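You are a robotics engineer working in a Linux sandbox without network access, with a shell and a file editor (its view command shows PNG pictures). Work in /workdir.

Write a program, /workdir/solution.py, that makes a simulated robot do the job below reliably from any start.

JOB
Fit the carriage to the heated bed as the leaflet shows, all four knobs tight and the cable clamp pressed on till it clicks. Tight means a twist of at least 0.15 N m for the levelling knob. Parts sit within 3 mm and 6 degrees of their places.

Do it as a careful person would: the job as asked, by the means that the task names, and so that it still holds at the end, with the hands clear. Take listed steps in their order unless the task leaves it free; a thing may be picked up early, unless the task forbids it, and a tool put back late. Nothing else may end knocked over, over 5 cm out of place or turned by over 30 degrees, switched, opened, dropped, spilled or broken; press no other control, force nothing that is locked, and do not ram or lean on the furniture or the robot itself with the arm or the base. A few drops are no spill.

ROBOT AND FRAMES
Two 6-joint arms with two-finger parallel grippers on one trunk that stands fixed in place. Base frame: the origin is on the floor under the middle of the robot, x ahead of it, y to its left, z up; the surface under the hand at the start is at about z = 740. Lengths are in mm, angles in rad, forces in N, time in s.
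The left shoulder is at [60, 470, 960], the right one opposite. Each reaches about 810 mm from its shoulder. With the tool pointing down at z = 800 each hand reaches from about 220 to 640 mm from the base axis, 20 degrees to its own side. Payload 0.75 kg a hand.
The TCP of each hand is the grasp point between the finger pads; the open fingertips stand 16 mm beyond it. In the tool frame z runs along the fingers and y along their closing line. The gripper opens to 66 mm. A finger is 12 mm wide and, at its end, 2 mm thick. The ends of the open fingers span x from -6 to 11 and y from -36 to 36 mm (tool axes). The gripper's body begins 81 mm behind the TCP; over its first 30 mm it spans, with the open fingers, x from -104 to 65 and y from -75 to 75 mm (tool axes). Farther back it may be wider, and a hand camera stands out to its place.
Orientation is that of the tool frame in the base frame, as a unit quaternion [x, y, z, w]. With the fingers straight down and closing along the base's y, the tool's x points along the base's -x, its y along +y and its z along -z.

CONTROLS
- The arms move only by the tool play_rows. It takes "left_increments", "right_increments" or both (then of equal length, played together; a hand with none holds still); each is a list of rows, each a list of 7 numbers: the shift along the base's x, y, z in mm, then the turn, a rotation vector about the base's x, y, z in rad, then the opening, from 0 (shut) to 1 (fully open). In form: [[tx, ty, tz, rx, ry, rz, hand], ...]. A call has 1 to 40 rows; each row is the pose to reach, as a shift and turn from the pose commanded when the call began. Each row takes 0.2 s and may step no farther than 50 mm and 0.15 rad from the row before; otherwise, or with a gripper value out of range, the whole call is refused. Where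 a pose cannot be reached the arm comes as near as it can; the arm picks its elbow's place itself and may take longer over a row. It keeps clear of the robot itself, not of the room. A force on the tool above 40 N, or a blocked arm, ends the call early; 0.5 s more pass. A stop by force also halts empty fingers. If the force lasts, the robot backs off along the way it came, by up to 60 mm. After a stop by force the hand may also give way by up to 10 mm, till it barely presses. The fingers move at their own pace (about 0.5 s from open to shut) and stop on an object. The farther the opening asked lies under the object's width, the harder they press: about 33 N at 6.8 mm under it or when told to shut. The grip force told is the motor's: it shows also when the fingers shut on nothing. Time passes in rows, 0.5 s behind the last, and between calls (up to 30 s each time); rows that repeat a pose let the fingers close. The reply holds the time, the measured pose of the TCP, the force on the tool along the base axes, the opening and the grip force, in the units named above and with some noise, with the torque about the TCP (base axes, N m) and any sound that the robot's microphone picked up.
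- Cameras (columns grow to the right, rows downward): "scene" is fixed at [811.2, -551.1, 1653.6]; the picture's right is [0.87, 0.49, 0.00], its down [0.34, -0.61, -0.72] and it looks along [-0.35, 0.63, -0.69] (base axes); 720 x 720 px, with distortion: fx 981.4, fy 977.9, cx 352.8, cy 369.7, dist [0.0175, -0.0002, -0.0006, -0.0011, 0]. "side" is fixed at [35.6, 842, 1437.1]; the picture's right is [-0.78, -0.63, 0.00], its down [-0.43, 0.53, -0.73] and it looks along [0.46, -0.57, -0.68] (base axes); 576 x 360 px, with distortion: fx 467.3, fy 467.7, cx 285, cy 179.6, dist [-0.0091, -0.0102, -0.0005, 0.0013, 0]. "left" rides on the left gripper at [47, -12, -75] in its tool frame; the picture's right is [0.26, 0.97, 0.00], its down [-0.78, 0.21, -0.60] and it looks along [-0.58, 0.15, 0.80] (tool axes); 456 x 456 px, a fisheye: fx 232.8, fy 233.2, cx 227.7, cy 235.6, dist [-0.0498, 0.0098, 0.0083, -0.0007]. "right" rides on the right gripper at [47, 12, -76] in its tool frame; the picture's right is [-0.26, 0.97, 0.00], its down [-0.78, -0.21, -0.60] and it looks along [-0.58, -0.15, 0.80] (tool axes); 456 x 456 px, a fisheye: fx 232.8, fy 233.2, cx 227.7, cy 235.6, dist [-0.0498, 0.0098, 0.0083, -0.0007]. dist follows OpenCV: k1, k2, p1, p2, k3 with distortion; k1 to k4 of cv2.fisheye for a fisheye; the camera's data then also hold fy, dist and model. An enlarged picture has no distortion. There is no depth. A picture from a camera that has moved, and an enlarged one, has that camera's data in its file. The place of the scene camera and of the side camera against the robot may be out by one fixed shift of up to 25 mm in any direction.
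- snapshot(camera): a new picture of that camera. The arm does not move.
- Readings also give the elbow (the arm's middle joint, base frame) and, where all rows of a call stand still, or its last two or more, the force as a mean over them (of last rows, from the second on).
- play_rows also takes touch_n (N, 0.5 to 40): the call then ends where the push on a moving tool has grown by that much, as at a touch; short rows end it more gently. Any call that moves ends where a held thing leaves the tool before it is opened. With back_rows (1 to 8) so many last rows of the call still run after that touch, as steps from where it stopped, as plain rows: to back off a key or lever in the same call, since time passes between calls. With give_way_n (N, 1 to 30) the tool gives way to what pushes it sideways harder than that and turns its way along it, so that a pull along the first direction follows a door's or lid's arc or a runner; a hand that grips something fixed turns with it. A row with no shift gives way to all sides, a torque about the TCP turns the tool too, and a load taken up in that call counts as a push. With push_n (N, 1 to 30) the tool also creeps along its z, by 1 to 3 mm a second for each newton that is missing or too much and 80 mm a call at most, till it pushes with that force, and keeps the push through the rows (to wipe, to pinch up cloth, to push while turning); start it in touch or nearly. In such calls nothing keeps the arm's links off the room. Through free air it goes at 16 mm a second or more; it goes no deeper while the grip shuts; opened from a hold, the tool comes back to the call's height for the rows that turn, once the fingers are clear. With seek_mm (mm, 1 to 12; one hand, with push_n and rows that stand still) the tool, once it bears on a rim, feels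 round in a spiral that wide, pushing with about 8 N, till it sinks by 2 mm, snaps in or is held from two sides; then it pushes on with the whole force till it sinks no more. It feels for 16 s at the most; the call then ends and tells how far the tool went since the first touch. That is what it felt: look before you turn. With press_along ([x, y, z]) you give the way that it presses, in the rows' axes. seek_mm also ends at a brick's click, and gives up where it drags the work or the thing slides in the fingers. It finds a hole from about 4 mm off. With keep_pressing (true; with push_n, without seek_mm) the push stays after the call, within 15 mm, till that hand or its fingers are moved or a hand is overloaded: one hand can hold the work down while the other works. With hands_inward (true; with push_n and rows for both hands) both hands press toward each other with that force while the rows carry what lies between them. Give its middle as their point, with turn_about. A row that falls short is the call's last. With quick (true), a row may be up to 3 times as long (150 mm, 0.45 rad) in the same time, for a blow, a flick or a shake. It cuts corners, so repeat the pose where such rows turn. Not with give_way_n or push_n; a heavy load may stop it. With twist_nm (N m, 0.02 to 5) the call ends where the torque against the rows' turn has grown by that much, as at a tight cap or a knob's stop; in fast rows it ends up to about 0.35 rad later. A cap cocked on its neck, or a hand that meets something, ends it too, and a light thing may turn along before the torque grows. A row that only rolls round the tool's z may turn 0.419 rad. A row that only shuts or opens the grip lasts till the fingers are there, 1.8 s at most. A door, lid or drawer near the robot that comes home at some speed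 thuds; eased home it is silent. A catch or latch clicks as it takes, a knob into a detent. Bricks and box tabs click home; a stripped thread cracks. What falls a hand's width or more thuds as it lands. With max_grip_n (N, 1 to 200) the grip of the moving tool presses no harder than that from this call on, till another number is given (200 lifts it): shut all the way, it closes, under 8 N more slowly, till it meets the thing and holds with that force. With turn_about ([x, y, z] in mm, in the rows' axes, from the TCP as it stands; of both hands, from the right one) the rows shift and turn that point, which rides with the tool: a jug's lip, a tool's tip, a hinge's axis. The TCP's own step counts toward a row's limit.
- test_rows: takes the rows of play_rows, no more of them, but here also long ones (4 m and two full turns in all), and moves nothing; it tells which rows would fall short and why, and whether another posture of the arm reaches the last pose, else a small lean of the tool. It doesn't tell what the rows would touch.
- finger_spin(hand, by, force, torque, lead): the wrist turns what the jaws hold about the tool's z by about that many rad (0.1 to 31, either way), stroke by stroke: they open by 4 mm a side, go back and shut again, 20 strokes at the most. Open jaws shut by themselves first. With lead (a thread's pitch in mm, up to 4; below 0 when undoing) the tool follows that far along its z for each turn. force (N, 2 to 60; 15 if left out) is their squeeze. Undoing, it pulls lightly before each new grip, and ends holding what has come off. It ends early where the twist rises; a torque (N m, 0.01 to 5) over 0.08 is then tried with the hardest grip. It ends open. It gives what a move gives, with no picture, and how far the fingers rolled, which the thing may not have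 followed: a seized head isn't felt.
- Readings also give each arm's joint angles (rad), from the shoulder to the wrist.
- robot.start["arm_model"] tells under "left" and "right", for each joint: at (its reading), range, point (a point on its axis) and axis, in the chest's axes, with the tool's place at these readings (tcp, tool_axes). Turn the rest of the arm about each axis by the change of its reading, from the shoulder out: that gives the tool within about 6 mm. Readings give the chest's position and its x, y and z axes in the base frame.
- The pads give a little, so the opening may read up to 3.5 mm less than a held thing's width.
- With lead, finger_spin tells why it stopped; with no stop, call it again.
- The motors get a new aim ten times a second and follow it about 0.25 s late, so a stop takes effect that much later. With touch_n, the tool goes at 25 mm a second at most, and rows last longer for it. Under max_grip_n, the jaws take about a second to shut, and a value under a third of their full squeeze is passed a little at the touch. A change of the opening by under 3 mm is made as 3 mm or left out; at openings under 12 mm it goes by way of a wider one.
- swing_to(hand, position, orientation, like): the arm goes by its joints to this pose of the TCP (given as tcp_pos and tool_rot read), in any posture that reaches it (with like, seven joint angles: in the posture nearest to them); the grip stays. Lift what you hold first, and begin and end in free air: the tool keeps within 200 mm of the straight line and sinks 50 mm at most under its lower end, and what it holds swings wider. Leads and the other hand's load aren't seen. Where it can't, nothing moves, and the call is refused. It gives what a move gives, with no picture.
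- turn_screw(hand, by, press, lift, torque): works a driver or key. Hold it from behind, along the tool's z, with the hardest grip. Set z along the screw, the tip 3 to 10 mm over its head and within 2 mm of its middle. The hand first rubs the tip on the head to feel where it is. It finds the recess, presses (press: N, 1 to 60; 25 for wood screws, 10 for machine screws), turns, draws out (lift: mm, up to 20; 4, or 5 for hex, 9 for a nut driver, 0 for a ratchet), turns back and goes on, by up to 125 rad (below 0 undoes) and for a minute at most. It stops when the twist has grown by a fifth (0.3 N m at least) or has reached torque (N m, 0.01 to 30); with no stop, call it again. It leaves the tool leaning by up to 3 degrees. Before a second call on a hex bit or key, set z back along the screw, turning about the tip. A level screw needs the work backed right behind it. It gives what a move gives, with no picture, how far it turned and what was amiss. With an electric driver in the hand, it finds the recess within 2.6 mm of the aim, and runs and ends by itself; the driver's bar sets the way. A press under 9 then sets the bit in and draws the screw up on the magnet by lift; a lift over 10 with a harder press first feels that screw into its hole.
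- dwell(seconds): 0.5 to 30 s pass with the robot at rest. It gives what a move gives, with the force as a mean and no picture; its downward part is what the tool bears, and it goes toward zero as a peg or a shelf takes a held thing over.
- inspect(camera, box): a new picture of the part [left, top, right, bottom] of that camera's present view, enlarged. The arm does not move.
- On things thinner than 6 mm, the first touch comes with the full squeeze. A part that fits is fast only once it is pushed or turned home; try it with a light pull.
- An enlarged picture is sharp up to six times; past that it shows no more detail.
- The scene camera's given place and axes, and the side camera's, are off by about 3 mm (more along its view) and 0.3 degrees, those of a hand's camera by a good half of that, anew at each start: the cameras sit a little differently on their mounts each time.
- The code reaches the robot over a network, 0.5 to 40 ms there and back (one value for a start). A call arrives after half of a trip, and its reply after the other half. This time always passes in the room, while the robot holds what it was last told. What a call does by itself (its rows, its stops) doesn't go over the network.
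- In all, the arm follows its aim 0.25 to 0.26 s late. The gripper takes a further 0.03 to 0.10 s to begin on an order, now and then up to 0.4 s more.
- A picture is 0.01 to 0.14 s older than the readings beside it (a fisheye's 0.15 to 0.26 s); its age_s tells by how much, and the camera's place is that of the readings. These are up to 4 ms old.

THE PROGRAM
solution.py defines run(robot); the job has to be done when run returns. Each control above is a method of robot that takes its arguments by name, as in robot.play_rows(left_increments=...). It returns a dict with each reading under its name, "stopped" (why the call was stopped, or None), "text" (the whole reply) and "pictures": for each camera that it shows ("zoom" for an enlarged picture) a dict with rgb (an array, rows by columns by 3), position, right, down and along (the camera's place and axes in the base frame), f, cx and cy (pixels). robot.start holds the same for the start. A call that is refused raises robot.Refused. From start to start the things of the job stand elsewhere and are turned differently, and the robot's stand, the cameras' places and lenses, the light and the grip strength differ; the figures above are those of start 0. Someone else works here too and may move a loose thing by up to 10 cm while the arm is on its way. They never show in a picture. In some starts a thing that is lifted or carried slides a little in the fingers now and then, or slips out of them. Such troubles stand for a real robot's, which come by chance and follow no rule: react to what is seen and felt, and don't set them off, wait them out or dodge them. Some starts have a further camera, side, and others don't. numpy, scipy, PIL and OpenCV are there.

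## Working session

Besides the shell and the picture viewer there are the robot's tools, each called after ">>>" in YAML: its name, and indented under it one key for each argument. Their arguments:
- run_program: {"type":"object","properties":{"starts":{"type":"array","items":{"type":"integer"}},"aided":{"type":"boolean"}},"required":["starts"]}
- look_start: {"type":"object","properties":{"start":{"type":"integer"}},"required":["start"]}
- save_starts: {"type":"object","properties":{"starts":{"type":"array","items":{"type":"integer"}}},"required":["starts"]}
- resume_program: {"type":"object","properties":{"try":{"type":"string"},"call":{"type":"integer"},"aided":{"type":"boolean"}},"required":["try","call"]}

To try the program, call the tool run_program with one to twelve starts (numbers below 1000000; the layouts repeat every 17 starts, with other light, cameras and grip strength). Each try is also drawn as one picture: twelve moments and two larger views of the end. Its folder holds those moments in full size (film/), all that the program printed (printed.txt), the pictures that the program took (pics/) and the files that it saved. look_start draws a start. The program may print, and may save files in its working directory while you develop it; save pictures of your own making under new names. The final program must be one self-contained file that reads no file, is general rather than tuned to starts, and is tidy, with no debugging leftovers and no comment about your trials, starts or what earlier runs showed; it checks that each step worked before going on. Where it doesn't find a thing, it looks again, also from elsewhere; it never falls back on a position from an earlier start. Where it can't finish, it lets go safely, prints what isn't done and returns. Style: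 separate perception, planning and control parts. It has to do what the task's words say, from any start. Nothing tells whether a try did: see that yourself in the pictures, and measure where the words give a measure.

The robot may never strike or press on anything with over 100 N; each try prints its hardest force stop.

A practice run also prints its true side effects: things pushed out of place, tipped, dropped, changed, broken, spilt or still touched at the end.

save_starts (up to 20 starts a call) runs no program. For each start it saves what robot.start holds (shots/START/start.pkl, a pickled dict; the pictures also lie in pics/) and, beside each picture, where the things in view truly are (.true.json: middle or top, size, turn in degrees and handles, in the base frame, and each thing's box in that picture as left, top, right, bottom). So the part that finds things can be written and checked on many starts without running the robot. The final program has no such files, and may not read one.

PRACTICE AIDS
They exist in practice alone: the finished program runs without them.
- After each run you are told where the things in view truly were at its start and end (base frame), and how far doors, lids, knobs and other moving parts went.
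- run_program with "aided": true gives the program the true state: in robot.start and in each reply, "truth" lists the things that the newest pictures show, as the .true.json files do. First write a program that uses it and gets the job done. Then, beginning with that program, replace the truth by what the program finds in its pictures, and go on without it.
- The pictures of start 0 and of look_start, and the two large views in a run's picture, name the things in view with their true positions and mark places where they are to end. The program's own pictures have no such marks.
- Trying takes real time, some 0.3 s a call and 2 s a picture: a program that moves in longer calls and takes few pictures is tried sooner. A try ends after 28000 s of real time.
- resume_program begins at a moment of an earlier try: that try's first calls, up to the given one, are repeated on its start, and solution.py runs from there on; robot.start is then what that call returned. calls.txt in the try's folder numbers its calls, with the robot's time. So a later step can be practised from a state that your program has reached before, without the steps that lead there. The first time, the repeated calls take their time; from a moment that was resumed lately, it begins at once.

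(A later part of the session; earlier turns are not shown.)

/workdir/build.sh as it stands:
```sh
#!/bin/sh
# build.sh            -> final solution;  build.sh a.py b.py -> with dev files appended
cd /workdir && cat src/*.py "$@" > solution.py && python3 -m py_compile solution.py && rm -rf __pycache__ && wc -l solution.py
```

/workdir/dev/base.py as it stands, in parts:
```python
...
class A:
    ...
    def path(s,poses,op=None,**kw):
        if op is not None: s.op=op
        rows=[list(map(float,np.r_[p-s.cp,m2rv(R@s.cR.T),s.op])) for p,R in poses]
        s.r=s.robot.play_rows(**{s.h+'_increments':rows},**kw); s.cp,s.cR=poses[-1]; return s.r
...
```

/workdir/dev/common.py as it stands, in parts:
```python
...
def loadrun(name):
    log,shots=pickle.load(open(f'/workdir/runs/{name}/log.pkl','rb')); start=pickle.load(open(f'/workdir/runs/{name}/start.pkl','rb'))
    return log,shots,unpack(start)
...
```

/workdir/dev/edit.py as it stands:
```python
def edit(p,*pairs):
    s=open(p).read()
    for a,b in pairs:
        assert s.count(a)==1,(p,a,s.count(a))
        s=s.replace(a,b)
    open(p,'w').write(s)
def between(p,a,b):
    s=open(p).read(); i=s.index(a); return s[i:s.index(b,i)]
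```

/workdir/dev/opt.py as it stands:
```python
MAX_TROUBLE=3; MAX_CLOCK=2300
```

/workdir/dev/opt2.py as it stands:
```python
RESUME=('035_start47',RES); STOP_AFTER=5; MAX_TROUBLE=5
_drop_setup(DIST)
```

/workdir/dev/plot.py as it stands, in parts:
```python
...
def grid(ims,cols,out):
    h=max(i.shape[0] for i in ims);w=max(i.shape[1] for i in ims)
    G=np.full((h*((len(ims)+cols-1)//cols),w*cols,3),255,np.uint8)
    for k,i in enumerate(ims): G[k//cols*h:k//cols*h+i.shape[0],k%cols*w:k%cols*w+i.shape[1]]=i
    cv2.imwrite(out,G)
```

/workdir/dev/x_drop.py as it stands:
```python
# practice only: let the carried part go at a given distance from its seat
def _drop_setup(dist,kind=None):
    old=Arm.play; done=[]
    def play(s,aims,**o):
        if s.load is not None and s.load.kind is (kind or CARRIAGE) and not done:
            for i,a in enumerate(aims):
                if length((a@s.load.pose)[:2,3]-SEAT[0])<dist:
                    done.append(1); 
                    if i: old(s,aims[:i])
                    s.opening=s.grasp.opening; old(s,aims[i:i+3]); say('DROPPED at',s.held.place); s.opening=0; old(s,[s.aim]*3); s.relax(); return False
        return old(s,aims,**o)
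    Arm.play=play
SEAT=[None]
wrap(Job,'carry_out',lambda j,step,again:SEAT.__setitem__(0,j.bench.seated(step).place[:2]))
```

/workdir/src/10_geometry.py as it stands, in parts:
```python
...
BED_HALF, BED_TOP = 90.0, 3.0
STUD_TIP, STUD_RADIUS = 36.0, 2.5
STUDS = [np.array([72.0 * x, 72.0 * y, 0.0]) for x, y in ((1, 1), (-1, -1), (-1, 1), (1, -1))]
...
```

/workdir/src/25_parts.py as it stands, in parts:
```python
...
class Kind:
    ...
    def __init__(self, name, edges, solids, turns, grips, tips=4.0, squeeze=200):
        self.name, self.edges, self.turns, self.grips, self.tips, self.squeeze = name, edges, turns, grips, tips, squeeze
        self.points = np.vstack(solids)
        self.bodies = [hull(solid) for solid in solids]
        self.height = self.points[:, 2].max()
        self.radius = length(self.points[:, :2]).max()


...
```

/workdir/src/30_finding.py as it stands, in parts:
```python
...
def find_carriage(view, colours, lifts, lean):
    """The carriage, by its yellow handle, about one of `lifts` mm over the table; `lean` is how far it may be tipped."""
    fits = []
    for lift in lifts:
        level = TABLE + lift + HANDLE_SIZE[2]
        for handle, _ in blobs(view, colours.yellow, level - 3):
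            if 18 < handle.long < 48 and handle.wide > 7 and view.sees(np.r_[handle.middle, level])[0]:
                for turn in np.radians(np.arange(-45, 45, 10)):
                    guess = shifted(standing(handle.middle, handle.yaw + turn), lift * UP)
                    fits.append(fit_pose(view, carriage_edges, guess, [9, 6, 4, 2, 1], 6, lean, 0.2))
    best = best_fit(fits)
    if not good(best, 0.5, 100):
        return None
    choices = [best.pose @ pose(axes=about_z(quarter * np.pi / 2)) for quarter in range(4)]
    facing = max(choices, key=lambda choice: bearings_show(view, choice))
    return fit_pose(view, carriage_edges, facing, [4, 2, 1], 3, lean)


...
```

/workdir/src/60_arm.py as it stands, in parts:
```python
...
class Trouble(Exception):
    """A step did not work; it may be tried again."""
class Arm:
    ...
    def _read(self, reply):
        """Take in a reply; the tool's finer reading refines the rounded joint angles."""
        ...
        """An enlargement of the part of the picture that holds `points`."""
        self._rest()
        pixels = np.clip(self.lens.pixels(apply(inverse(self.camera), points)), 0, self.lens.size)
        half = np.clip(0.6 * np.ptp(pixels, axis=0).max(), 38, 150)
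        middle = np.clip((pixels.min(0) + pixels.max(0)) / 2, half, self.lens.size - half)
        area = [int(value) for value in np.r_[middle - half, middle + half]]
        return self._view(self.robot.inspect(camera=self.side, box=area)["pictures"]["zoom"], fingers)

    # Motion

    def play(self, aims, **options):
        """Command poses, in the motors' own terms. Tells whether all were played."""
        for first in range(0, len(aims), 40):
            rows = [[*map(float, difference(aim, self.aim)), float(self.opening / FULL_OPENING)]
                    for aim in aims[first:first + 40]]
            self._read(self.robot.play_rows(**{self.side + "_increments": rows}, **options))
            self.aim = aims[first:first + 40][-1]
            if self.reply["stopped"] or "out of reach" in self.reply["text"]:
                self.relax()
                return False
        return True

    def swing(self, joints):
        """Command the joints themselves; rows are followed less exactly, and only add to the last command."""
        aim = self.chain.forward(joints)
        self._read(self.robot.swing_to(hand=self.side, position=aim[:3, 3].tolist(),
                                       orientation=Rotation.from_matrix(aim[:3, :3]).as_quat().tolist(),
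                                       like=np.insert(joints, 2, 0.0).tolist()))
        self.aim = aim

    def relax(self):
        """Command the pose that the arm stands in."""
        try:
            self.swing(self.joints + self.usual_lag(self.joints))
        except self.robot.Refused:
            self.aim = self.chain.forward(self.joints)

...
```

```bash
cd /workdir && cat > dev/mk_drop.sh <<'EOF'
#!/bin/sh
# mk_drop.sh run call dist
cd /workdir && printf "RESUME=('%s',%s); STOP_AFTER=5; MAX_TROUBLE=5\n_drop_setup(%s)\n" $1 $2 $3 > dev/opt2.py && ./build.sh dev/hooks.py dev/x_drop.py dev/opt2.py
EOF
chmod +x dev/mk_drop.sh && dev/mk_drop.sh 035_start47 460 120 && grep -n "=====" runs/035_start47/trace.txt && sed -n '/===== 5 /,/===== 6/p' runs/035_start47/trace.txt | cut -c1-200
```

```text
1886 solution.py
25:[58 115]===== 0 cable clamp T(492,277,758 y-87 t0)
69:[180 245]===== 1 spacer T(492,277,758 y-87 t0)
90:[248 310]===== 2 spacer T(491,277,758 y-87 t0)
111:[309 375]===== 3 spacer T(492,277,758 y-87 t0)
132:[389 468]===== 4 spacer T(491,277,758 y-87 t0)
154:[460 543]===== 5 carriage T(491,277,758 y-87 t0)
175:[523 622]===== 6 knob T(491,277,758 y-87 t0)
233:[654 796]===== 7 knob T(490,278,758 y-88 t0)
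288:[778 976]===== 8 knob T(489,278,758 y-88 t0)
346:[904 1164]===== 9 knob T(488,281,758 y-88 t0)
[460 543]===== 5 carriage T(491,277,758 y-87 t0)
[460 543] fetch
[460 543]  pick left [483.03 509.79 740.75]
[465 560]   standing carriage 1.00/193 [482.93 509.67 742.2 ] [-0.1 -0.12 1.45] T(481,513,752 y-109 t0)
[473 570]    settle 6 [-0.12 -0.55 -0.37]
[474 571]   gripped left 11.4 tilt 0.00 open 20 yaw 2.80
[477 574]   held 1.00/139 [ 0.24 0.02 0.55 0.14 -0.9 -0.08] T(480,512,808 y-109 t0)
[477 574] land
[481 591]  held 1.00/139 [ 0.05 -0.08 -0.1 0.09 -0.23 -0.01] T(482,274,810 y-87 t1)
[482 591]  bed True 0.90/122 [-0.4 -0.62 -0.96 -0.22 -0.41 0.15]
[486 596]  settle 4 [ 0.53 -0.03 1.47]
[488 597]  held 1.00/138 [-0. -0.02 -0.05 -0.04 -0.06 0.02] T(481,274,799 y-87 t1)
[489 597]  bed True 0.76/110 [ 0.1 -0.08 0.11 0.03 0.09 -0.08]
[510 613]  thread 21 end [ 0.85 -0.35 4.4 -0.22 0. 0.05 -1.6 ] at entry [-0.09 -0.53 0.12 -2.09]
[514 616]  lower 4 end [ 1.16 -0.42 0.36 -0.34 -0.25 0.03 -1.09]
[516 617]  held 0.94/128 [ 0.04 -0.12 0.19 -0.64 -0.15 -0.13] T(477,276,774 y-87 t0)
[517 617]  bed True 0.91/150 [-0.19 -0.19 0.16 -0.21 0.15 -0.19]
[517 617] release left
[520 621] see_seated
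[522 622]  bed True 0.83/230 [-0.02 0.23 -0.15 -0.05 0.19 0.05]
[523 622]  standing carriage 0.93/163 [477.17 272.41 763.01] [-0.98 0.14 0.19] T(477,276,773 y-87 t0)
[523 622]===== 6 knob T(491,277,758 y-87 t0)
```

>>> resume_program:
  try: "035_start47"
  call: 460
  aided: true

```text
start 47: the program ran to its end; ended at 739 s after 161 calls; force stops 0; side effects: none; picture: runs/036_start47/film.png
truly, at the start (base frame, mm): heated bed middle [492.0, 277.0, 758.0], turned -87.0 degrees; bed carriage middle [481.0, 513.0, 752.0], turned -109.0 degrees; silicone spacer middle [388.0, 155.0, 749.0], turned -122.0 degrees; silicone spacer middle [319.0, 51.0, 749.0], turned -96.0 degrees; silicone spacer middle [303.0, 128.0, 749.0], turned -55.0 degrees; silicone spacer middle [424.0, -56.0, 749.0], turned -112.0 degrees; cable clamp middle [501.0, 51.0, 747.0], turned -60.0 degrees; levelling knob middle [339.0, 174.0, 747.0], turned -89.0 degrees; levelling knob middle [426.0, 79.0, 747.0], turned -119.0 degrees; levelling knob middle [523.0, 119.0, 747.0], turned -84.0 degrees; levelling knob middle [586.0, 89.0, 747.0], turned -63.0 degrees; terminal block middle [370.0, -280.0, 750.0], turned -90.0 degrees; plug-in relay middle [370.0, -335.0, 751.0], turned -90.0 degrees; plug-in relay middle [370.0, -390.0, 751.0], turned -90.0 degrees; main board middle [490.0, -370.0, 752.0], turned -90.0 degrees
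truly, at the end (base frame, mm): heated bed middle [489.0, 279.0, 758.0], turned -87.0 degrees; bed carriage middle [475.0, 277.0, 773.0], turned -87.0 degrees; silicone spacer middle [551.0, 210.0, 752.0], turned -154.0 degrees; silicone spacer middle [544.0, 353.0, 752.0], turned 159.0 degrees; silicone spacer middle [400.0, 346.0, 752.0], turned 102.0 degrees; silicone spacer middle [408.0, 202.0, 752.0], turned 160.0 degrees; cable clamp middle [553.0, 282.0, 750.0], turned 93.0 degrees; levelling knob middle [339.0, 174.0, 747.0], turned -89.0 degrees; levelling knob middle [426.0, 79.0, 747.0], turned -119.0 degrees; levelling knob middle [523.0, 119.0, 747.0], turned -84.0 degrees; levelling knob middle [586.0, 89.0, 747.0], turned -63.0 degrees; plug-in relay middle [370.0, -390.0, 751.0], turned -90.0 degrees; plug-in relay middle [370.0, -335.0, 751.0], turned -90.0 degrees; terminal block middle [370.0, -280.0, 750.0], turned -90.0 degrees; leaflet middle [806.0, 275.0, 873.0], turned -79.0 degrees; main board middle [490.0, -370.0, 752.0], turned -90.0 degrees
carriage: the arm was stopped on its way
calls 621 real 214 s
```

```bash
cd /workdir && cut -c1-220 runs/036_start47/trace.txt
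```

```text
[460 543] ===== 5 carriage T(491,277,758 y-87 t0)
[460 543]  fetch
[460 543]   pick left [483.03 509.79 740.75]
[465 560]    standing carriage 1.00/193 [482.87 509.94 742.12] [-0.16 0.15 1.38] T(481,513,752 y-109 t0)
[472 569]     settle 5 [-0.48 0.13 0.63]
[473 570]    gripped left 11.4 tilt 0.00 open 20 yaw 2.80
[476 573]    held 1.00/137 [ 0.32 -0.09 0.69 0.2 -1.09 0.11] T(481,513,808 y-109 t1)
[476 573]  land
[479 583]   DROPPED at [482.86 380.56 806.61]
[481 585]   TROUBLE in land the arm was stopped on its way
[481 585]withdraw
[481 585] release left
[488 594]bed True 0.85/213 [-0.03 -0.32 -1.13 -0.03 -0.51 0.21]
[488 594]survey
[497 614]known knob(424,75) knob(520,114) knob(584,84) knob(337,172) riage(487,400) leaflet 728
[497 614] ===== again 5 carriage T(491,277,758 y-87 t0)
[497 614]  see_seated
[500 620]   bed True 0.83/333 [-0.39 0.3 0.32 -0.52 0.82 -0.12]
[501 620]   standing carriage 0.17/46 [478.5 267.01 762.78] [ 0.16 -5.93 -0.07] T(482,401,766 y88 t9)
[502 620]   standing carriage 0.20/54 [478.41 265.91 764.4 ] [ 0.07 -7.03 -6.45] T(482,401,766 y88 t9)
[505 623]   bed True 0.82/337 [ 0.14 0.09 -0.15 -0.05 0.03 0.11]
[506 623]   standing carriage 0.21/51 [475. 266.54 768.32] [-3.49 -6.51 5.61] T(482,401,766 y88 t9)
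[507 623]   standing carriage 0.19/49 [479.11 273.52 765.35] [ 0.62 0.48 -5.35] T(482,401,766 y88 t9)
[510 628]   bed True 0.78/380 [-0.1 -0.29 -0.09 -0.09 0.1 -0.1 ]
[511 628]   standing carriage 0.22/63 [475.07 269.34 761.32] [-3.36 -3.45 -1.28] T(482,401,766 y88 t9)
[512 628]   standing carriage 0.21/62 [472.38 275.45 768.21] [-6.05 2.66 -2.4 ] T(482,401,766 y88 t9)
[515 637]   bed True 0.60/328 [-0.1 -0.3 0.16 -0.01 -0.22 -0.07]
[516 637]   standing carriage 0.17/46 [481.93 275.15 766.51] [3.68 2.65 3.75] T(482,401,766 y88 t9)
[517 637]   standing carriage 0.15/42 [482.02 275.42 766.74] [ 3.77 2.93 -4.02] T(482,401,766 y88 t9)
[517 637]  fetch
[517 637]   bring_near [487.17 400.4 746.56]
[517 637]    pick left [487.17 400.4 746.56]
[521 643]     standing carriage 0.99/161 [482.09 394.95 755.51] [-5.09 -5.45 8.95] T(482,401,766 y88 t9)
[522 643]     standing carriage 0.99/161 [482.09 394.94 755.48] [ 0.01 -0.01 -0.03] T(482,401,766 y88 t9)
[531 653]      settle 7 [0.38 0.45 0.28]
[532 654]     gripped left 12.7 tilt 0.00 open 20 yaw -0.05
[535 657]     held 0.99/139 [-0.09 0.08 0.67 7.86 -0.01 0.14] T(482,401,823 y88 t1)
[535 657]    put_down left
[550 674]     lower 13 end [-1.57 -0.91 -2.44 -0.02 0.67 0.06 6.42]
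[550 674]     release left
[553 678]   pick left [486.57 505.91 740. ]
[556 679]    standing carriage 1.00/191 [486.28 505.53 742.2 ] [-0.3 -0.38 2.2 ] T(485,509,752 y87 t0)
[562 686]     settle 5 [-0.28 0.83 0.61]
[563 688]    gripped left 11.4 tilt 0.00 open 20 yaw -0.05
[566 690]    held 1.00/142 [ 0.1 0.22 0.18 -0.11 -0.57 -0.07] T(485,510,809 y87 t0)
[566 690]  land
[570 701]   held 1.00/142 [-0. -0.03 0.08 0.04 0.07 0. ] T(482,275,811 y-87 t1)
[571 701]   bed True 0.93/112 [-1.08 1.02 -0.01 0.44 -0.51 0.08]
[575 706]   settle 4 [-0.82 -0.71 0.2 ]
[577 707]   held 1.00/142 [ 0.01 0.04 0.09 0.01 0.05 -0.01] T(479,275,798 y-87 t1)
[578 707]   bed True 0.83/138 [-0.09 -0.06 -0.28 0.29 -0.51 -0.19]
[608 729]   thread 30 end [ 1.19 -0.93 5.59 0.46 -0.92 -0.12 -0.97] at entry [-0.39 0.06 -0.11 0.93]
[612 733]   lower 4 end [ 2.08 -1.19 0.68 0.25 -1.4 -0.14 0.56]
[614 734]   held 0.96/136 [ 0.24 0.09 0.34 -0.37 -0.56 -0.09] T(475,278,774 y-87 t0)
[615 734]   bed True 0.80/154 [-0.95 0.55 0.56 -0.4 0.72 0.1 ]
[615 734]  release left
[618 738]  see_seated
[620 739]   bed True 0.84/217 [-0.23 0.33 -0.17 -0.18 0.16 0.04]
[621 739]   standing carriage 0.89/159 [475.24 274.08 763.31] [-0.62 -0.19 0.44] T(475,277,773 y-87 t0)
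[621 739] ===== 6 knob T(489,279,758 y-87 t0)
```

View /workdir/runs/036_start47/film.png

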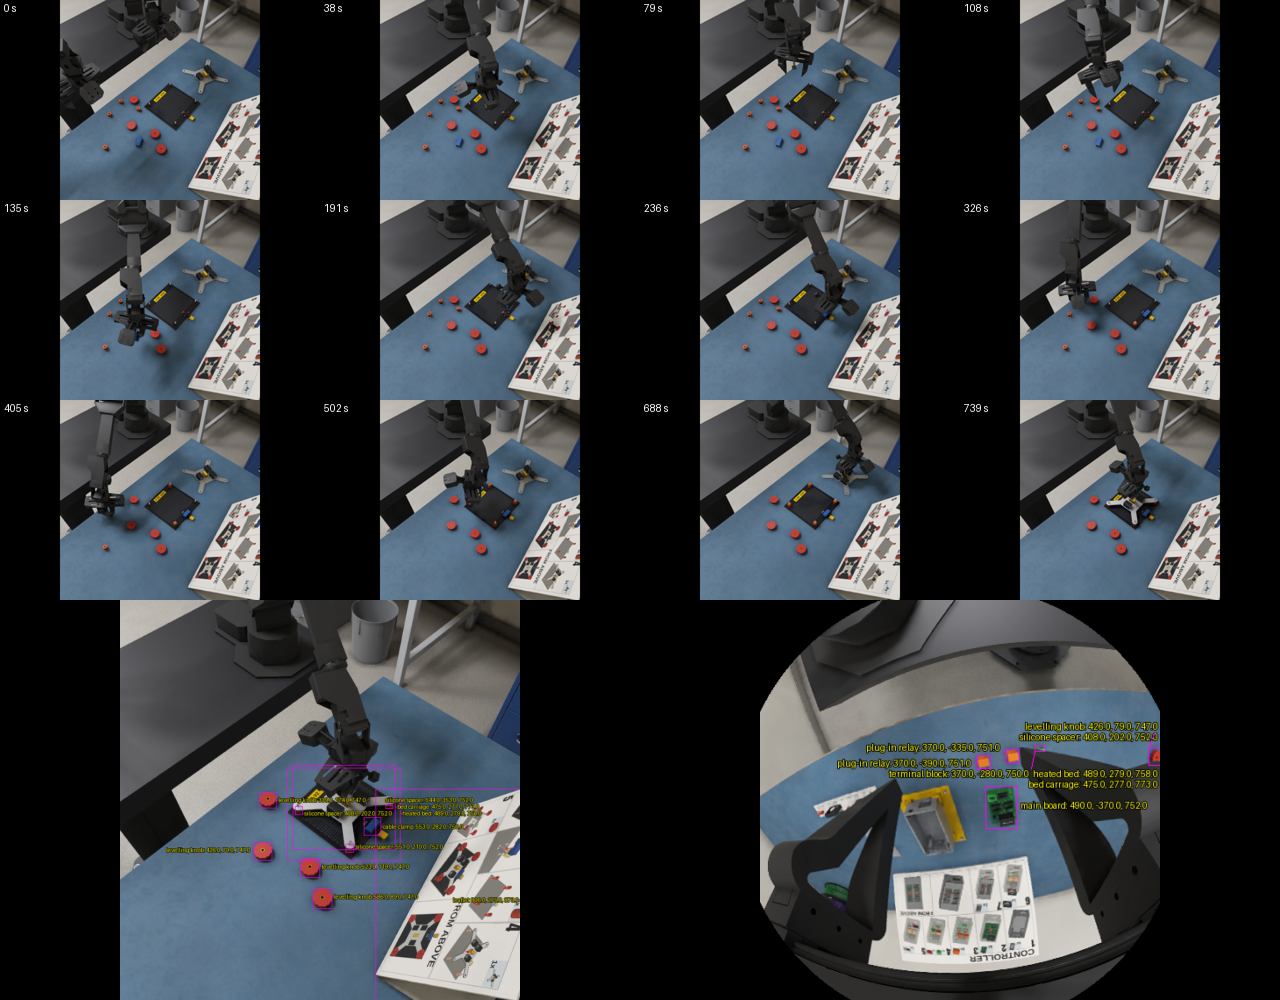

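```bash
cd /workdir && dev/mk_drop.sh 035_start47 460 55
```

```text
1886 solution.py
```

>>> resume_program:
  try: "035_start47"
  call: 460
  aided: true

```text
start 47: the program ran to its end; ended at 729 s after 139 calls; force stops 0; side effects: none; picture: runs/037_start47/film.png
truly, at the start (base frame, mm): heated bed middle [492.0, 277.0, 758.0], turned -87.0 degrees; bed carriage middle [481.0, 513.0, 752.0], turned -109.0 degrees; silicone spacer middle [388.0, 155.0, 749.0], turned -122.0 degrees; silicone spacer middle [319.0, 51.0, 749.0], turned -96.0 degrees; silicone spacer middle [303.0, 128.0, 749.0], turned -55.0 degrees; silicone spacer middle [424.0, -56.0, 749.0], turned -112.0 degrees; cable clamp middle [501.0, 51.0, 747.0], turned -60.0 degrees; levelling knob middle [339.0, 174.0, 747.0], turned -89.0 degrees; levelling knob middle [426.0, 79.0, 747.0], turned -119.0 degrees; levelling knob middle [523.0, 119.0, 747.0], turned -84.0 degrees; levelling knob middle [586.0, 89.0, 747.0], turned -63.0 degrees; terminal block middle [370.0, -280.0, 750.0], turned -90.0 degrees; plug-in relay middle [370.0, -335.0, 751.0], turned -90.0 degrees; plug-in relay middle [370.0, -390.0, 751.0], turned -90.0 degrees; main board middle [490.0, -370.0, 752.0], turned -90.0 degrees
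truly, at the end (base frame, mm): heated bed middle [491.0, 277.0, 758.0], turned -87.0 degrees; bed carriage middle [477.0, 276.0, 773.0], turned -87.0 degrees; silicone spacer middle [554.0, 208.0, 752.0], turned -154.0 degrees; silicone spacer middle [547.0, 352.0, 752.0], turned 159.0 degrees; silicone spacer middle [402.0, 345.0, 752.0], turned 102.0 degrees; silicone spacer middle [410.0, 201.0, 752.0], turned 160.0 degrees; cable clamp middle [556.0, 281.0, 750.0], turned 93.0 degrees; levelling knob middle [339.0, 174.0, 747.0], turned -89.0 degrees; levelling knob middle [426.0, 79.0, 747.0], turned -119.0 degrees; levelling knob middle [523.0, 119.0, 747.0], turned -84.0 degrees; levelling knob middle [586.0, 89.0, 747.0], turned -63.0 degrees; plug-in relay middle [370.0, -390.0, 751.0], turned -90.0 degrees; plug-in relay middle [370.0, -335.0, 751.0], turned -90.0 degrees; terminal block middle [370.0, -280.0, 750.0], turned -90.0 degrees; leaflet middle [806.0, 275.0, 873.0], turned -79.0 degrees; main board middle [490.0, -370.0, 752.0], turned -90.0 degrees
carriage: the arm was stopped on its way
calls 599 real 169 s
```

```bash
cd /workdir && cut -c1-200 runs/037_start47/trace.txt; dev/mk_drop.sh 035_start47 460 12
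```

```text
[460 543] ===== 5 carriage T(491,277,758 y-87 t0)
[460 543]  fetch
[460 543]   pick left [483.03 509.79 740.75]
[465 560]    standing carriage 1.00/192 [482.76 509.88 742.18] [-0.27 0.09 1.43] T(481,513,752 y-109 t0)
[472 569]     settle 5 [-0.35 0.26 0.71]
[473 570]    gripped left 11.4 tilt 0.00 open 20 yaw 2.80
[476 573]    held 1.00/139 [ 0.41 -0.07 0.77 0.09 -0.91 -0.03] T(481,513,808 y-109 t1)
[476 573]  land
[479 585]   DROPPED at [482.37 317.15 803.14]
[481 587]   TROUBLE in land the arm was stopped on its way
[481 587]withdraw
[481 587] release left
[488 600]bed True 0.82/208 [-0.25 -0.43 -2.52 -0.54 0.05 0.2 ]
[488 600]survey
[497 623]known knob(424,75) knob(520,114) knob(584,84) knob(337,172) riage(481,329) leaflet 728
[497 623] ===== again 5 carriage T(491,277,758 y-87 t0)
[497 623]  see_seated
[500 629]   bed True 0.73/241 [-0.26 0.61 1.62 -0.11 0.25 0.02]
[501 629]   standing carriage 0.16/46 [478.5 272.01 756.86] [ 0.25 -1.16 -5.9 ] T(482,333,762 y-6 t5)
[502 629]   standing carriage 0.14/39 [482.1 279.14 767.36] [ 3.85 5.96 -3.4 ] T(482,333,762 y-6 t5)
[505 632]   bed True 0.72/266 [-0.09 -0.12 -0.15 0.02 -0.04 0.01]
[506 632]   standing carriage 0.17/45 [478.51 275.22 758.21] [ 0.36 2.17 -4.4 ] T(482,333,762 y-6 t5)
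[507 632]   standing carriage 0.14/38 [479.21 266.93 768.2 ] [ 1.06 -6.12 -2.41] T(482,333,762 y-6 t5)
[510 637]   bed True 0.67/320 [ 0.2 -0.48 0.04 0.11 0.09 -0.12]
[511 637]   standing carriage 0.13/37 [479.34 273.95 760.71] [ 0.96 1.42 -1.93] T(482,333,762 y-6 t5)
[512 637]   standing carriage 0.13/38 [479.47 273.26 761.04] [ 1.09 0.73 -9.61] T(482,333,762 y-6 t5)
[515 646]   bed False 0.60/224 [ 0.19 0.07 0.25 -0.09 -0.02 -0.11]
[516 646]   standing carriage 0.11/31 [477.27 271.32 760.88] [-1.11 -1.21 -1.77] T(482,333,762 y-6 t5)
[517 646]   standing carriage 0.10/27 [482.22 276.34 768.27] [ 3.84 3.81 -2.37] T(482,333,762 y-6 t5)
[517 646]  fetch
[517 646]   bring_near [482. 329.29 750.36]
[517 646]    pick left [482. 329.29 750.36]
[521 650]     standing carriage 1.00/189 [482.63 329.27 751.24] [ 0.63 -0.02 0.88] T(482,333,762 y-6 t5)
[527 658]      settle 5 [-0.28 0.72 0.14]
[528 659]     gripped left 11.6 tilt 0.00 open 20 yaw -1.68
[531 662]     held 0.70/106 [ 0.13 -1.09 -3.05 -0.58 3.72 0.04] T(481,332,819 y-6 t6)
[531 662]    put_down left
[542 676]     lower 9 end [ 0.35 -0.4 0.04 0.1 -0.18 -0.25 2.77]
[542 676]     release left
[545 679]   pick left [544.65 490.4 740. ]
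[549 682]    standing carriage 0.99/190 [545.6 491.11 742.65] [0.95 0.71 2.65] T(544,495,752 y-6 t0)
[556 690]     settle 6 [-0.8 0.23 -0.41]
[557 692]    gripped left 11.4 tilt 0.00 open 20 yaw -1.68
[560 694]    held 1.00/137 [ 0.3 0.31 0.07 0.36 -0.63 -0.09] T(544,495,807 y-6 t0)
[560 694]  land
[563 700]   held 1.00/137 [ 0.05 -0.1 -0.1 0.2 -0.11 0. ] T(481,275,814 y-87 t1)
[564 700]   bed True 0.92/129 [ 0.03 -0.1 0.17 0.2 -0.68 0.02]
[570 708]   settle 6 [ 0.18 -0.86 1.37]
[572 709]   held 1.00/137 [-0. 0. -0.03 0.14 -0.03 0. ] T(481,273,799 y-87 t2)
[573 709]   bed True 0.87/125 [-0. -0.08 -0.24 0.12 -0.16 -0.14]
[586 719]   thread 13 end [ 0.44 -0.2 4.15 -0.08 0.13 -0.11 -0.42] at entry [ 0.19 0.02 -0.12 -2.1 ]
[590 722]   lower 4 end [ 0.09 0.39 0.1 -0.01 0.19 -0.06 -0.41]
[592 724]   held 0.95/131 [-0.04 0.11 0.17 -0.03 0.28 -0.03] T(478,276,774 y-87 t0)
[593 724]   bed True 0.82/154 [ 0.28 -0.19 0.4 -0.07 0.39 0.03]
[593 724]  release left
[596 728]  see_seated
[598 729]   bed True 0.81/220 [-0.34 0.26 -0.16 -0.12 0.16 -0.02]
[599 729]   standing carriage 0.89/158 [477.23 272.19 763.29] [-1.01 -0.17 0.48] T(477,276,773 y-87 t0)
[599 729] ===== 6 knob T(491,277,758 y-87 t0)
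1886 solution.py
```

>>> resume_program:
  try: "035_start47"
  call: 460
  aided: true

```text
start 47: the program ran to its end; ended at 746 s after 156 calls; force stops 0; side effects: none; picture: runs/038_start47/film.png
truly, at the start (base frame, mm): heated bed middle [492.0, 277.0, 758.0], turned -87.0 degrees; bed carriage middle [481.0, 513.0, 752.0], turned -109.0 degrees; silicone spacer middle [388.0, 155.0, 749.0], turned -122.0 degrees; silicone spacer middle [319.0, 51.0, 749.0], turned -96.0 degrees; silicone spacer middle [303.0, 128.0, 749.0], turned -55.0 degrees; silicone spacer middle [424.0, -56.0, 749.0], turned -112.0 degrees; cable clamp middle [501.0, 51.0, 747.0], turned -60.0 degrees; levelling knob middle [339.0, 174.0, 747.0], turned -89.0 degrees; levelling knob middle [426.0, 79.0, 747.0], turned -119.0 degrees; levelling knob middle [523.0, 119.0, 747.0], turned -84.0 degrees; levelling knob middle [586.0, 89.0, 747.0], turned -63.0 degrees; terminal block middle [370.0, -280.0, 750.0], turned -90.0 degrees; plug-in relay middle [370.0, -335.0, 751.0], turned -90.0 degrees; plug-in relay middle [370.0, -390.0, 751.0], turned -90.0 degrees; main board middle [490.0, -370.0, 752.0], turned -90.0 degrees
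truly, at the end (base frame, mm): heated bed middle [491.0, 276.0, 758.0], turned -87.0 degrees; bed carriage middle [479.0, 275.0, 773.0], turned -87.0 degrees; silicone spacer middle [554.0, 208.0, 752.0], turned -162.0 degrees; silicone spacer middle [547.0, 352.0, 752.0], turned 159.0 degrees; silicone spacer middle [402.0, 343.0, 752.0], turned 104.0 degrees; silicone spacer middle [410.0, 200.0, 752.0], turned 160.0 degrees; cable clamp middle [556.0, 280.0, 750.0], turned 93.0 degrees; levelling knob middle [339.0, 174.0, 747.0], turned -89.0 degrees; levelling knob middle [426.0, 79.0, 747.0], turned -119.0 degrees; levelling knob middle [523.0, 119.0, 747.0], turned -84.0 degrees; levelling knob middle [586.0, 89.0, 747.0], turned -63.0 degrees; plug-in relay middle [370.0, -390.0, 751.0], turned -90.0 degrees; plug-in relay middle [370.0, -335.0, 751.0], turned -90.0 degrees; terminal block middle [370.0, -280.0, 750.0], turned -90.0 degrees; leaflet middle [806.0, 275.0, 873.0], turned -79.0 degrees; main board middle [490.0, -370.0, 752.0], turned -90.0 degrees
carriage: the arm was stopped on its way
calls 616 real 187 s
```

```bash
cd /workdir && cut -c1-200 runs/038_start47/trace.txt
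```

```text
[460 543] ===== 5 carriage T(491,277,758 y-87 t0)
[460 543]  fetch
[460 543]   pick left [483.03 509.79 740.75]
[465 560]    standing carriage 1.00/193 [482.66 510.03 742.13] [-0.37 0.23 1.38] T(481,513,752 y-109 t0)
[479 575]     settle 12 [ 0.73 0.03 -1.07]
[480 577]    gripped left 11.4 tilt 0.00 open 20 yaw 2.80
[483 580]    held 1.00/138 [ 0.7 -0.16 0.82 0.08 -0.68 -0.07] T(480,514,808 y-109 t0)
[483 580]  land
[486 595]   DROPPED at [483.05 274.91 802.32]
[488 597]   TROUBLE in land the arm was stopped on its way
[488 597]withdraw
[488 597] release left
[496 613]bed True 0.94/233 [-0.51 -0.34 -2.06 -0.56 0.21 0.13]
[496 613]survey
[505 632]known knob(424,75) knob(520,114) knob(584,84) knob(337,172) riage(481,280) leaflet 728
[505 632] ===== again 5 carriage T(491,277,758 y-87 t0)
[505 632]  see_seated
[508 638]   bed True 0.84/309 [-0.08 0.18 1.17 -0.12 0.12 0.04]
[509 638]   standing carriage 0.13/37 [481.95 274.48 760.69] [ 3.77 1.63 -2.08] T(482,284,765 y-73 t6)
[510 638]   standing carriage 0.11/31 [478.37 276. 765.97] [ 0.19 3.14 -4.8 ] T(482,284,765 y-73 t6)
[513 641]   bed True 0.82/304 [ 0.41 0.13 0.05 0.01 -0.11 -0.02]
[514 641]   standing carriage 0.14/35 [478.79 275.06 758.24] [ 0.23 2.08 -4.58] T(482,284,765 y-73 t6)
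[515 641]   standing carriage 0.16/39 [474.51 273.78 770.01] [-4.04 0.8 -0.81] T(482,284,765 y-73 t6)
[518 646]   bed True 0.83/354 [-0.19 -0.28 -0.03 -0.01 0.05 -0. ]
[519 646]   standing carriage 0.14/41 [475.07 276.64 762.68] [-3.32 3.93 -0.11] T(482,284,765 y-73 t6)
[520 646]   standing carriage 0.14/41 [476.11 272.8 765.72] [-2.28 0.09 -5.07] T(482,284,765 y-73 t6)
[523 655]   bed True 0.74/327 [-0.01 0.04 -0.13 -0. -0.06 -0.06]
[524 655]   standing carriage 0.11/32 [478.57 268.55 761.91] [ 0.21 -4.19 -0.75] T(482,284,765 y-73 t6)
[525 655]   standing carriage 0.12/31 [481.01 277.4 768.62] [ 2.65 4.65 -2.04] T(482,284,765 y-73 t6)
[525 655]  fetch
[525 655]   bring_near [481.44 280.81 751.33]
[525 655]    pick left [481.44 280.81 751.33]
[529 661]     standing carriage 0.94/163 [480.68 280.34 754.92] [-0.76 -0.48 3.59] T(482,284,765 y-73 t6)
[536 670]      settle 6 [-0.81 -0.02 -0.29]
[537 671]     gripped left 11.6 tilt 0.00 open 20 yaw 0.29
[540 674]     held 0.98/126 [-0.17 0.21 -0.05 -0.9 -0.57 0.05] T(481,284,817 y-73 t6)
[540 674]    put_down left
[552 689]     lower 10 end [-0.56 -0.66 -2.26 -0.28 0.02 -0.73 7.43]
[552 689]     release left
[555 693]   pick left [380.56 475.66 740. ]
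[559 696]    standing carriage 1.00/188 [380.95 475.4 741.57] [ 0.39 -0.26 1.57] T(380,478,752 y-72 t0)
[566 705]     settle 6 [-0.59 0.41 0.19]
[567 706]    gripped left 11.4 tilt 0.00 open 20 yaw 0.31
[570 709]    held 0.79/112 [ 0.01 0.03 -0.03 -0.06 -0.48 0.03] T(381,479,811 y-72 t0)
[570 709]  land
[573 714]   held 0.97/138 [-0.57 0.16 -3.96 -0.13 0.98 -0.06] T(482,275,805 y-87 t1)
[574 714]   bed True 0.90/261 [-0.04 -0.09 0.46 0.51 0.18 0. ]
[578 718]   settle 4 [ 1.22 -0.9 1.19]
[580 719]   held 0.96/136 [-0.05 -0.12 -0.55 -0.14 0.6 -0.06] T(483,273,798 y-87 t1)
[581 719]   bed True 0.90/285 [ 0.06 0.2 -0.3 -0.37 0.21 0.05]
[601 734]   thread 20 end [ 1.18 0.03 5.1 -0.32 -1.03 0.22 -3.22] at entry [ 1.21 -0.25 -0.12 -2.57]
[607 740]   lower 6 end [-0.31 0.3 2.55 -0.25 -0.92 0.22 -0.57]
[609 741]   held 0.92/128 [-1.14 -0.54 2.75 -0.6 -0.53 0.03] T(479,275,774 y-87 t0)
[610 741]   bed True 0.95/283 [-0.17 -0.54 -0.09 -0.07 -0.21 0.22]
[610 741]  release left
[613 745]  see_seated
[615 746]   bed True 0.90/329 [ 0.27 -0.35 0.18 -0.01 -0.07 -0.08]
[616 746]   standing carriage 0.95/162 [478.47 271.99 763.23] [-0.05 0.05 0.33] T(479,275,773 y-87 t0)
[616 746] ===== 6 knob T(491,276,758 y-87 t0)
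```

```bash
cd /workdir && ./build.sh && awk 'length>120{print FILENAME": "FNR": "length}' solution.py; python3 -m pyflakes solution.py 2>&1 | head; grep -n "print(" solution.py; ls v | head -50; ls runs/035_start47 runs/035_start47/pics | head -30
```

```text
1755 solution.py
solution.py: 512: 121
solution.py: 680: 121
python3.13: No module named pyflakes
1357:                print(f"{step.kind.name}: {trouble}")
1754:            print(f"Stopped: {trouble}")
1755:    print("Not done: " + ", ".join(job.undone()) if job.undone() else "The carriage is fitted.")
a.png
b.png
f1.png
f10.png
f11.png
f4.png
f7.png
f9.png
scenes_a.png
scenes_b.png
scenes_c.png
runs/035_start47:
calls.txt
film
film.png
log.pkl
pics
printed.txt
solution.py
start.pkl
states.pkl
trace.txt

runs/035_start47/pics:
000_left.json
000_left.png
000_right.json
000_right.png
000_scene.json
000_scene.png
000_side.json
000_side.png
007_left.json
007_left.png
008_left.json
008_left.png
013_left.json
013_left.png
017_left.json
017_left.png
021_left.json
```

```bash
cd /workdir && cat > dev/t60.py <<'EOF'
exec(open('/workdir/dev/common.py').read())
import json
best=None
for run in ('035_start47','035_start48','033_start43'):
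    log,shots,start=loadrun(run)
    for s in shots:
        if s['tag']=='notice' and s['leaflet']:
            call,P,B=s['views'][0]; 
            print(run,call,P[:3,3],P[:3,2]); 
    break
EOF
python3 dev/t60.py | head -12; ls runs | head -20; ls runs/001*/pics runs/002*/pics 2>/dev/null | head -40
```

```text
035_start47 43 [ 325.53  477.81 1023.06] [ 0.58  0.15 -0.8 ]
035_start47 46 [376.4  163.25 986.74] [ 0.78 -0.16 -0.6 ]
035_start47 55 [ 283.01   55.71 1023.01] [ 0.6   0.03 -0.8 ]
035_start47 61 [461.57  89.18 880.85] [ 0.47 -0.53 -0.71]
035_start47 95 [413.8   39.73 894.09] [-0.43 -0.42 -0.8 ]
035_start47 183 [340.28 144.57 888.25] [ 0.59  0.08 -0.8 ]
035_start47 251 [257.58 142.05 888.4 ] [ 0.56 -0.22 -0.8 ]
035_start47 314 [357.78  27.36 889.06] [-0.53  0.28 -0.8 ]
035_start47 392 [362.97 -23.95 871.9 ] [ 0.68 -0.43 -0.59]
035_start47 464 [529.68 506.53 902.21] [-0.57  0.06 -0.82]
035_start47 526 [565.81 131.99 889.08] [-0.56 -0.21 -0.8 ]
035_start47 657 [293.41 183.06 888.54] [ 0.58 -0.15 -0.8 ]
002_start8
003_start4
004_start4
005_start14
005_start4
006_start11
006_start4
006_start9
007_start1
007_start10
007_start7
008_start7
009_start16
009_start4
010_start16
011_start16
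011_start3
012_start16
013_start16
014_start16
runs/002_start8/pics:
000_left.json
000_left.png
000_right.json
000_right.png
000_scene.json
000_scene.png
000_side.json
000_side.png
001_zoom.json
001_zoom.png
002_zoom.json
002_zoom.png
003_zoom.json
003_zoom.png
004_zoom.json
004_zoom.png
005_zoom.json
005_zoom.png
006_zoom.json
006_zoom.png
007_zoom.json
007_zoom.png
008_zoom.json
008_zoom.png
009_zoom.json
009_zoom.png
010_zoom.json
010_zoom.png
011_zoom.json
011_zoom.png
012_zoom.json
012_zoom.png
013_left.json
013_left.png
```

```bash
cd /workdir && python3 - <<'EOF'
import glob,cv2,numpy as np,sys
sys.path.insert(0,'dev')
from plot import grid
fs=sorted(glob.glob('runs/002_start8/pics/*zoom.png'))
ims=[cv2.resize(cv2.imread(f),(400,400),interpolation=cv2.INTER_AREA) for f in fs[:12]]
print(len(fs)); grid(ims,4,'v/a.png')
EOF
```

```text
12
```

View /workdir/v/a.png

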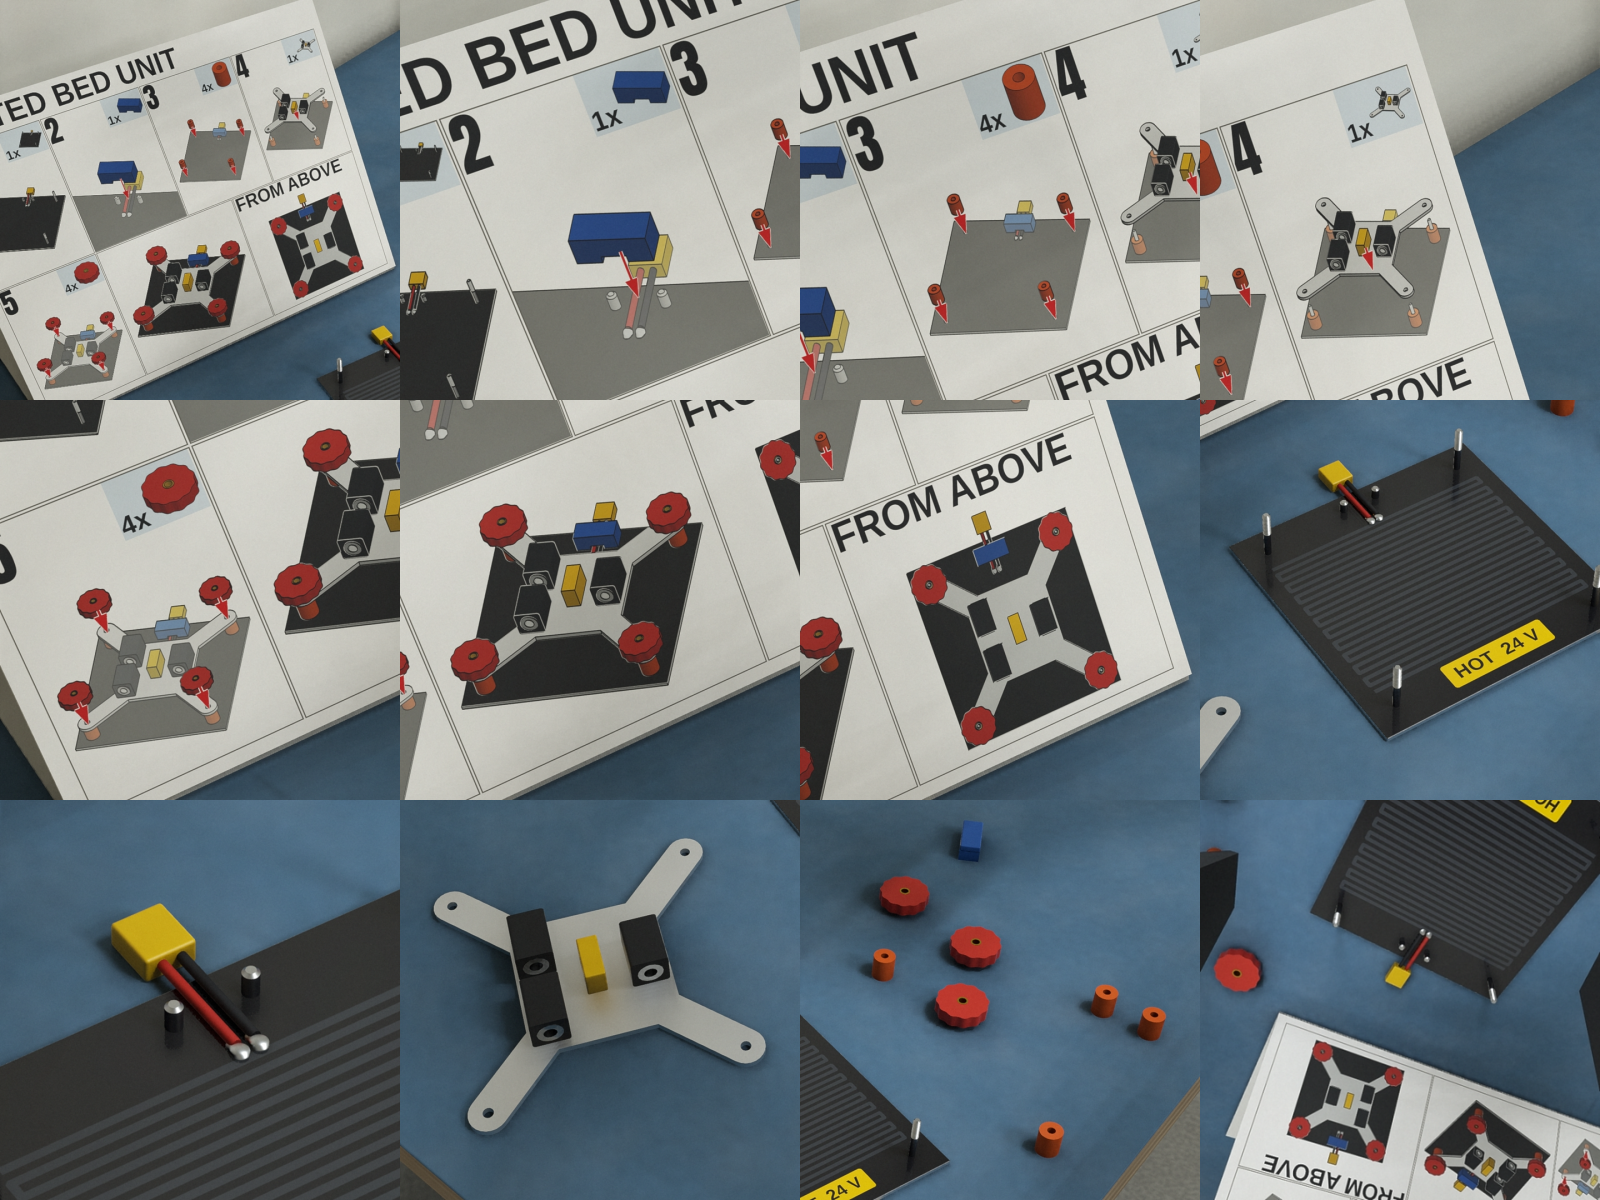

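```bash
cd /workdir && grep -l REFUSED runs/*/trace.txt; cat > /tmp/e5.py <<'EOF'
import sys; sys.path.insert(0,'/workdir/dev')
from edit import edit
edit('/workdir/src/25_parts.py',
 ("""        self.name, self.edges, self.turns, self.grips, self.tips, self.squeeze = name, edges, turns, grips, tips, squeeze
""","""        self.name, self.edges, self.turns = name, edges, turns
        self.grips, self.tips, self.squeeze = grips, tips, squeeze
"""))
edit('/workdir/src/30_finding.py',
 ('''"""The carriage, by its yellow handle, about one of `lifts` mm over the table; `lean` is how far it may be tipped."""''',
  '''"""The carriage, by its yellow handle, about one of `lifts` mm over the table and tipped by up to `lean`."""'''))
edit('/workdir/src/60_arm.py',
 ("""    # Motion

""","""    # Motion

    def _order(self, control, **arguments):
        try:
            self._read(control(**arguments))
        except self.robot.Refused as refusal:
            raise Trouble(f"the robot refused a move: {refusal}") from refusal

"""),
 ("""            self._read(self.robot.play_rows(**{self.side + "_increments": rows}, **options))
""","""            self._order(self.robot.play_rows, **{self.side + "_increments": rows}, **options)
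"""),
 ("""        self._read(self.robot.swing_to(hand=self.side, position=aim[:3, 3].tolist(),
                                       orientation=Rotation.from_matrix(aim[:3, :3]).as_quat().tolist(),
                                       like=np.insert(joints, 2, 0.0).tolist()))
""","""        self._order(self.robot.swing_to, hand=self.side, position=aim[:3, 3].tolist(),
                    orientation=Rotation.from_matrix(aim[:3, :3]).as_quat().tolist(),
                    like=np.insert(joints, 2, 0.0).tolist())
"""),
 ("""        except self.robot.Refused:
            self.aim""","""        except Trouble:
            self.aim"""))
EOF
python3 /tmp/e5.py && ./build.sh && awk 'length>120{print FILENAME": "FNR": "length}' solution.py; python3 - <<'EOF'
import ast,re
s=open('/workdir/solution.py').read(); t=ast.parse(s)
names=set()
for n in ast.walk(t):
    if isinstance(n,(ast.FunctionDef,ast.ClassDef)): names.add(n.name)
for n in t.body:
    if isinstance(n,ast.Assign):
        for x in ast.walk(n):
            if isinstance(x,ast.Name) and isinstance(x.ctx,ast.Store): names.add(x.id)
print('used once only:',[n for n in names if len(re.findall(r'\b'+n+r'\b',s))<2])
EOF
md5sum solution.py
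```

```text
1762 solution.py
used once only: ['STUD_RADIUS']
92339582f1a6e4c76f3fd5cea58369a1  solution.py
```

```bash
cd /workdir && sed -i 's/^STUD_TIP, STUD_RADIUS = 36.0, 2.5$/STUD_TIP = 36.0/' src/10_geometry.py && ./build.sh && grep -n "STUD_TIP =" solution.py && md5sum solution.py && mkdir -p dev/versions && cp solution.py dev/versions/v1.py
```

```text
1762 solution.py
31:STUD_TIP = 36.0
f2721bd1184ac1af88be64f3c32f12db  solution.py
```

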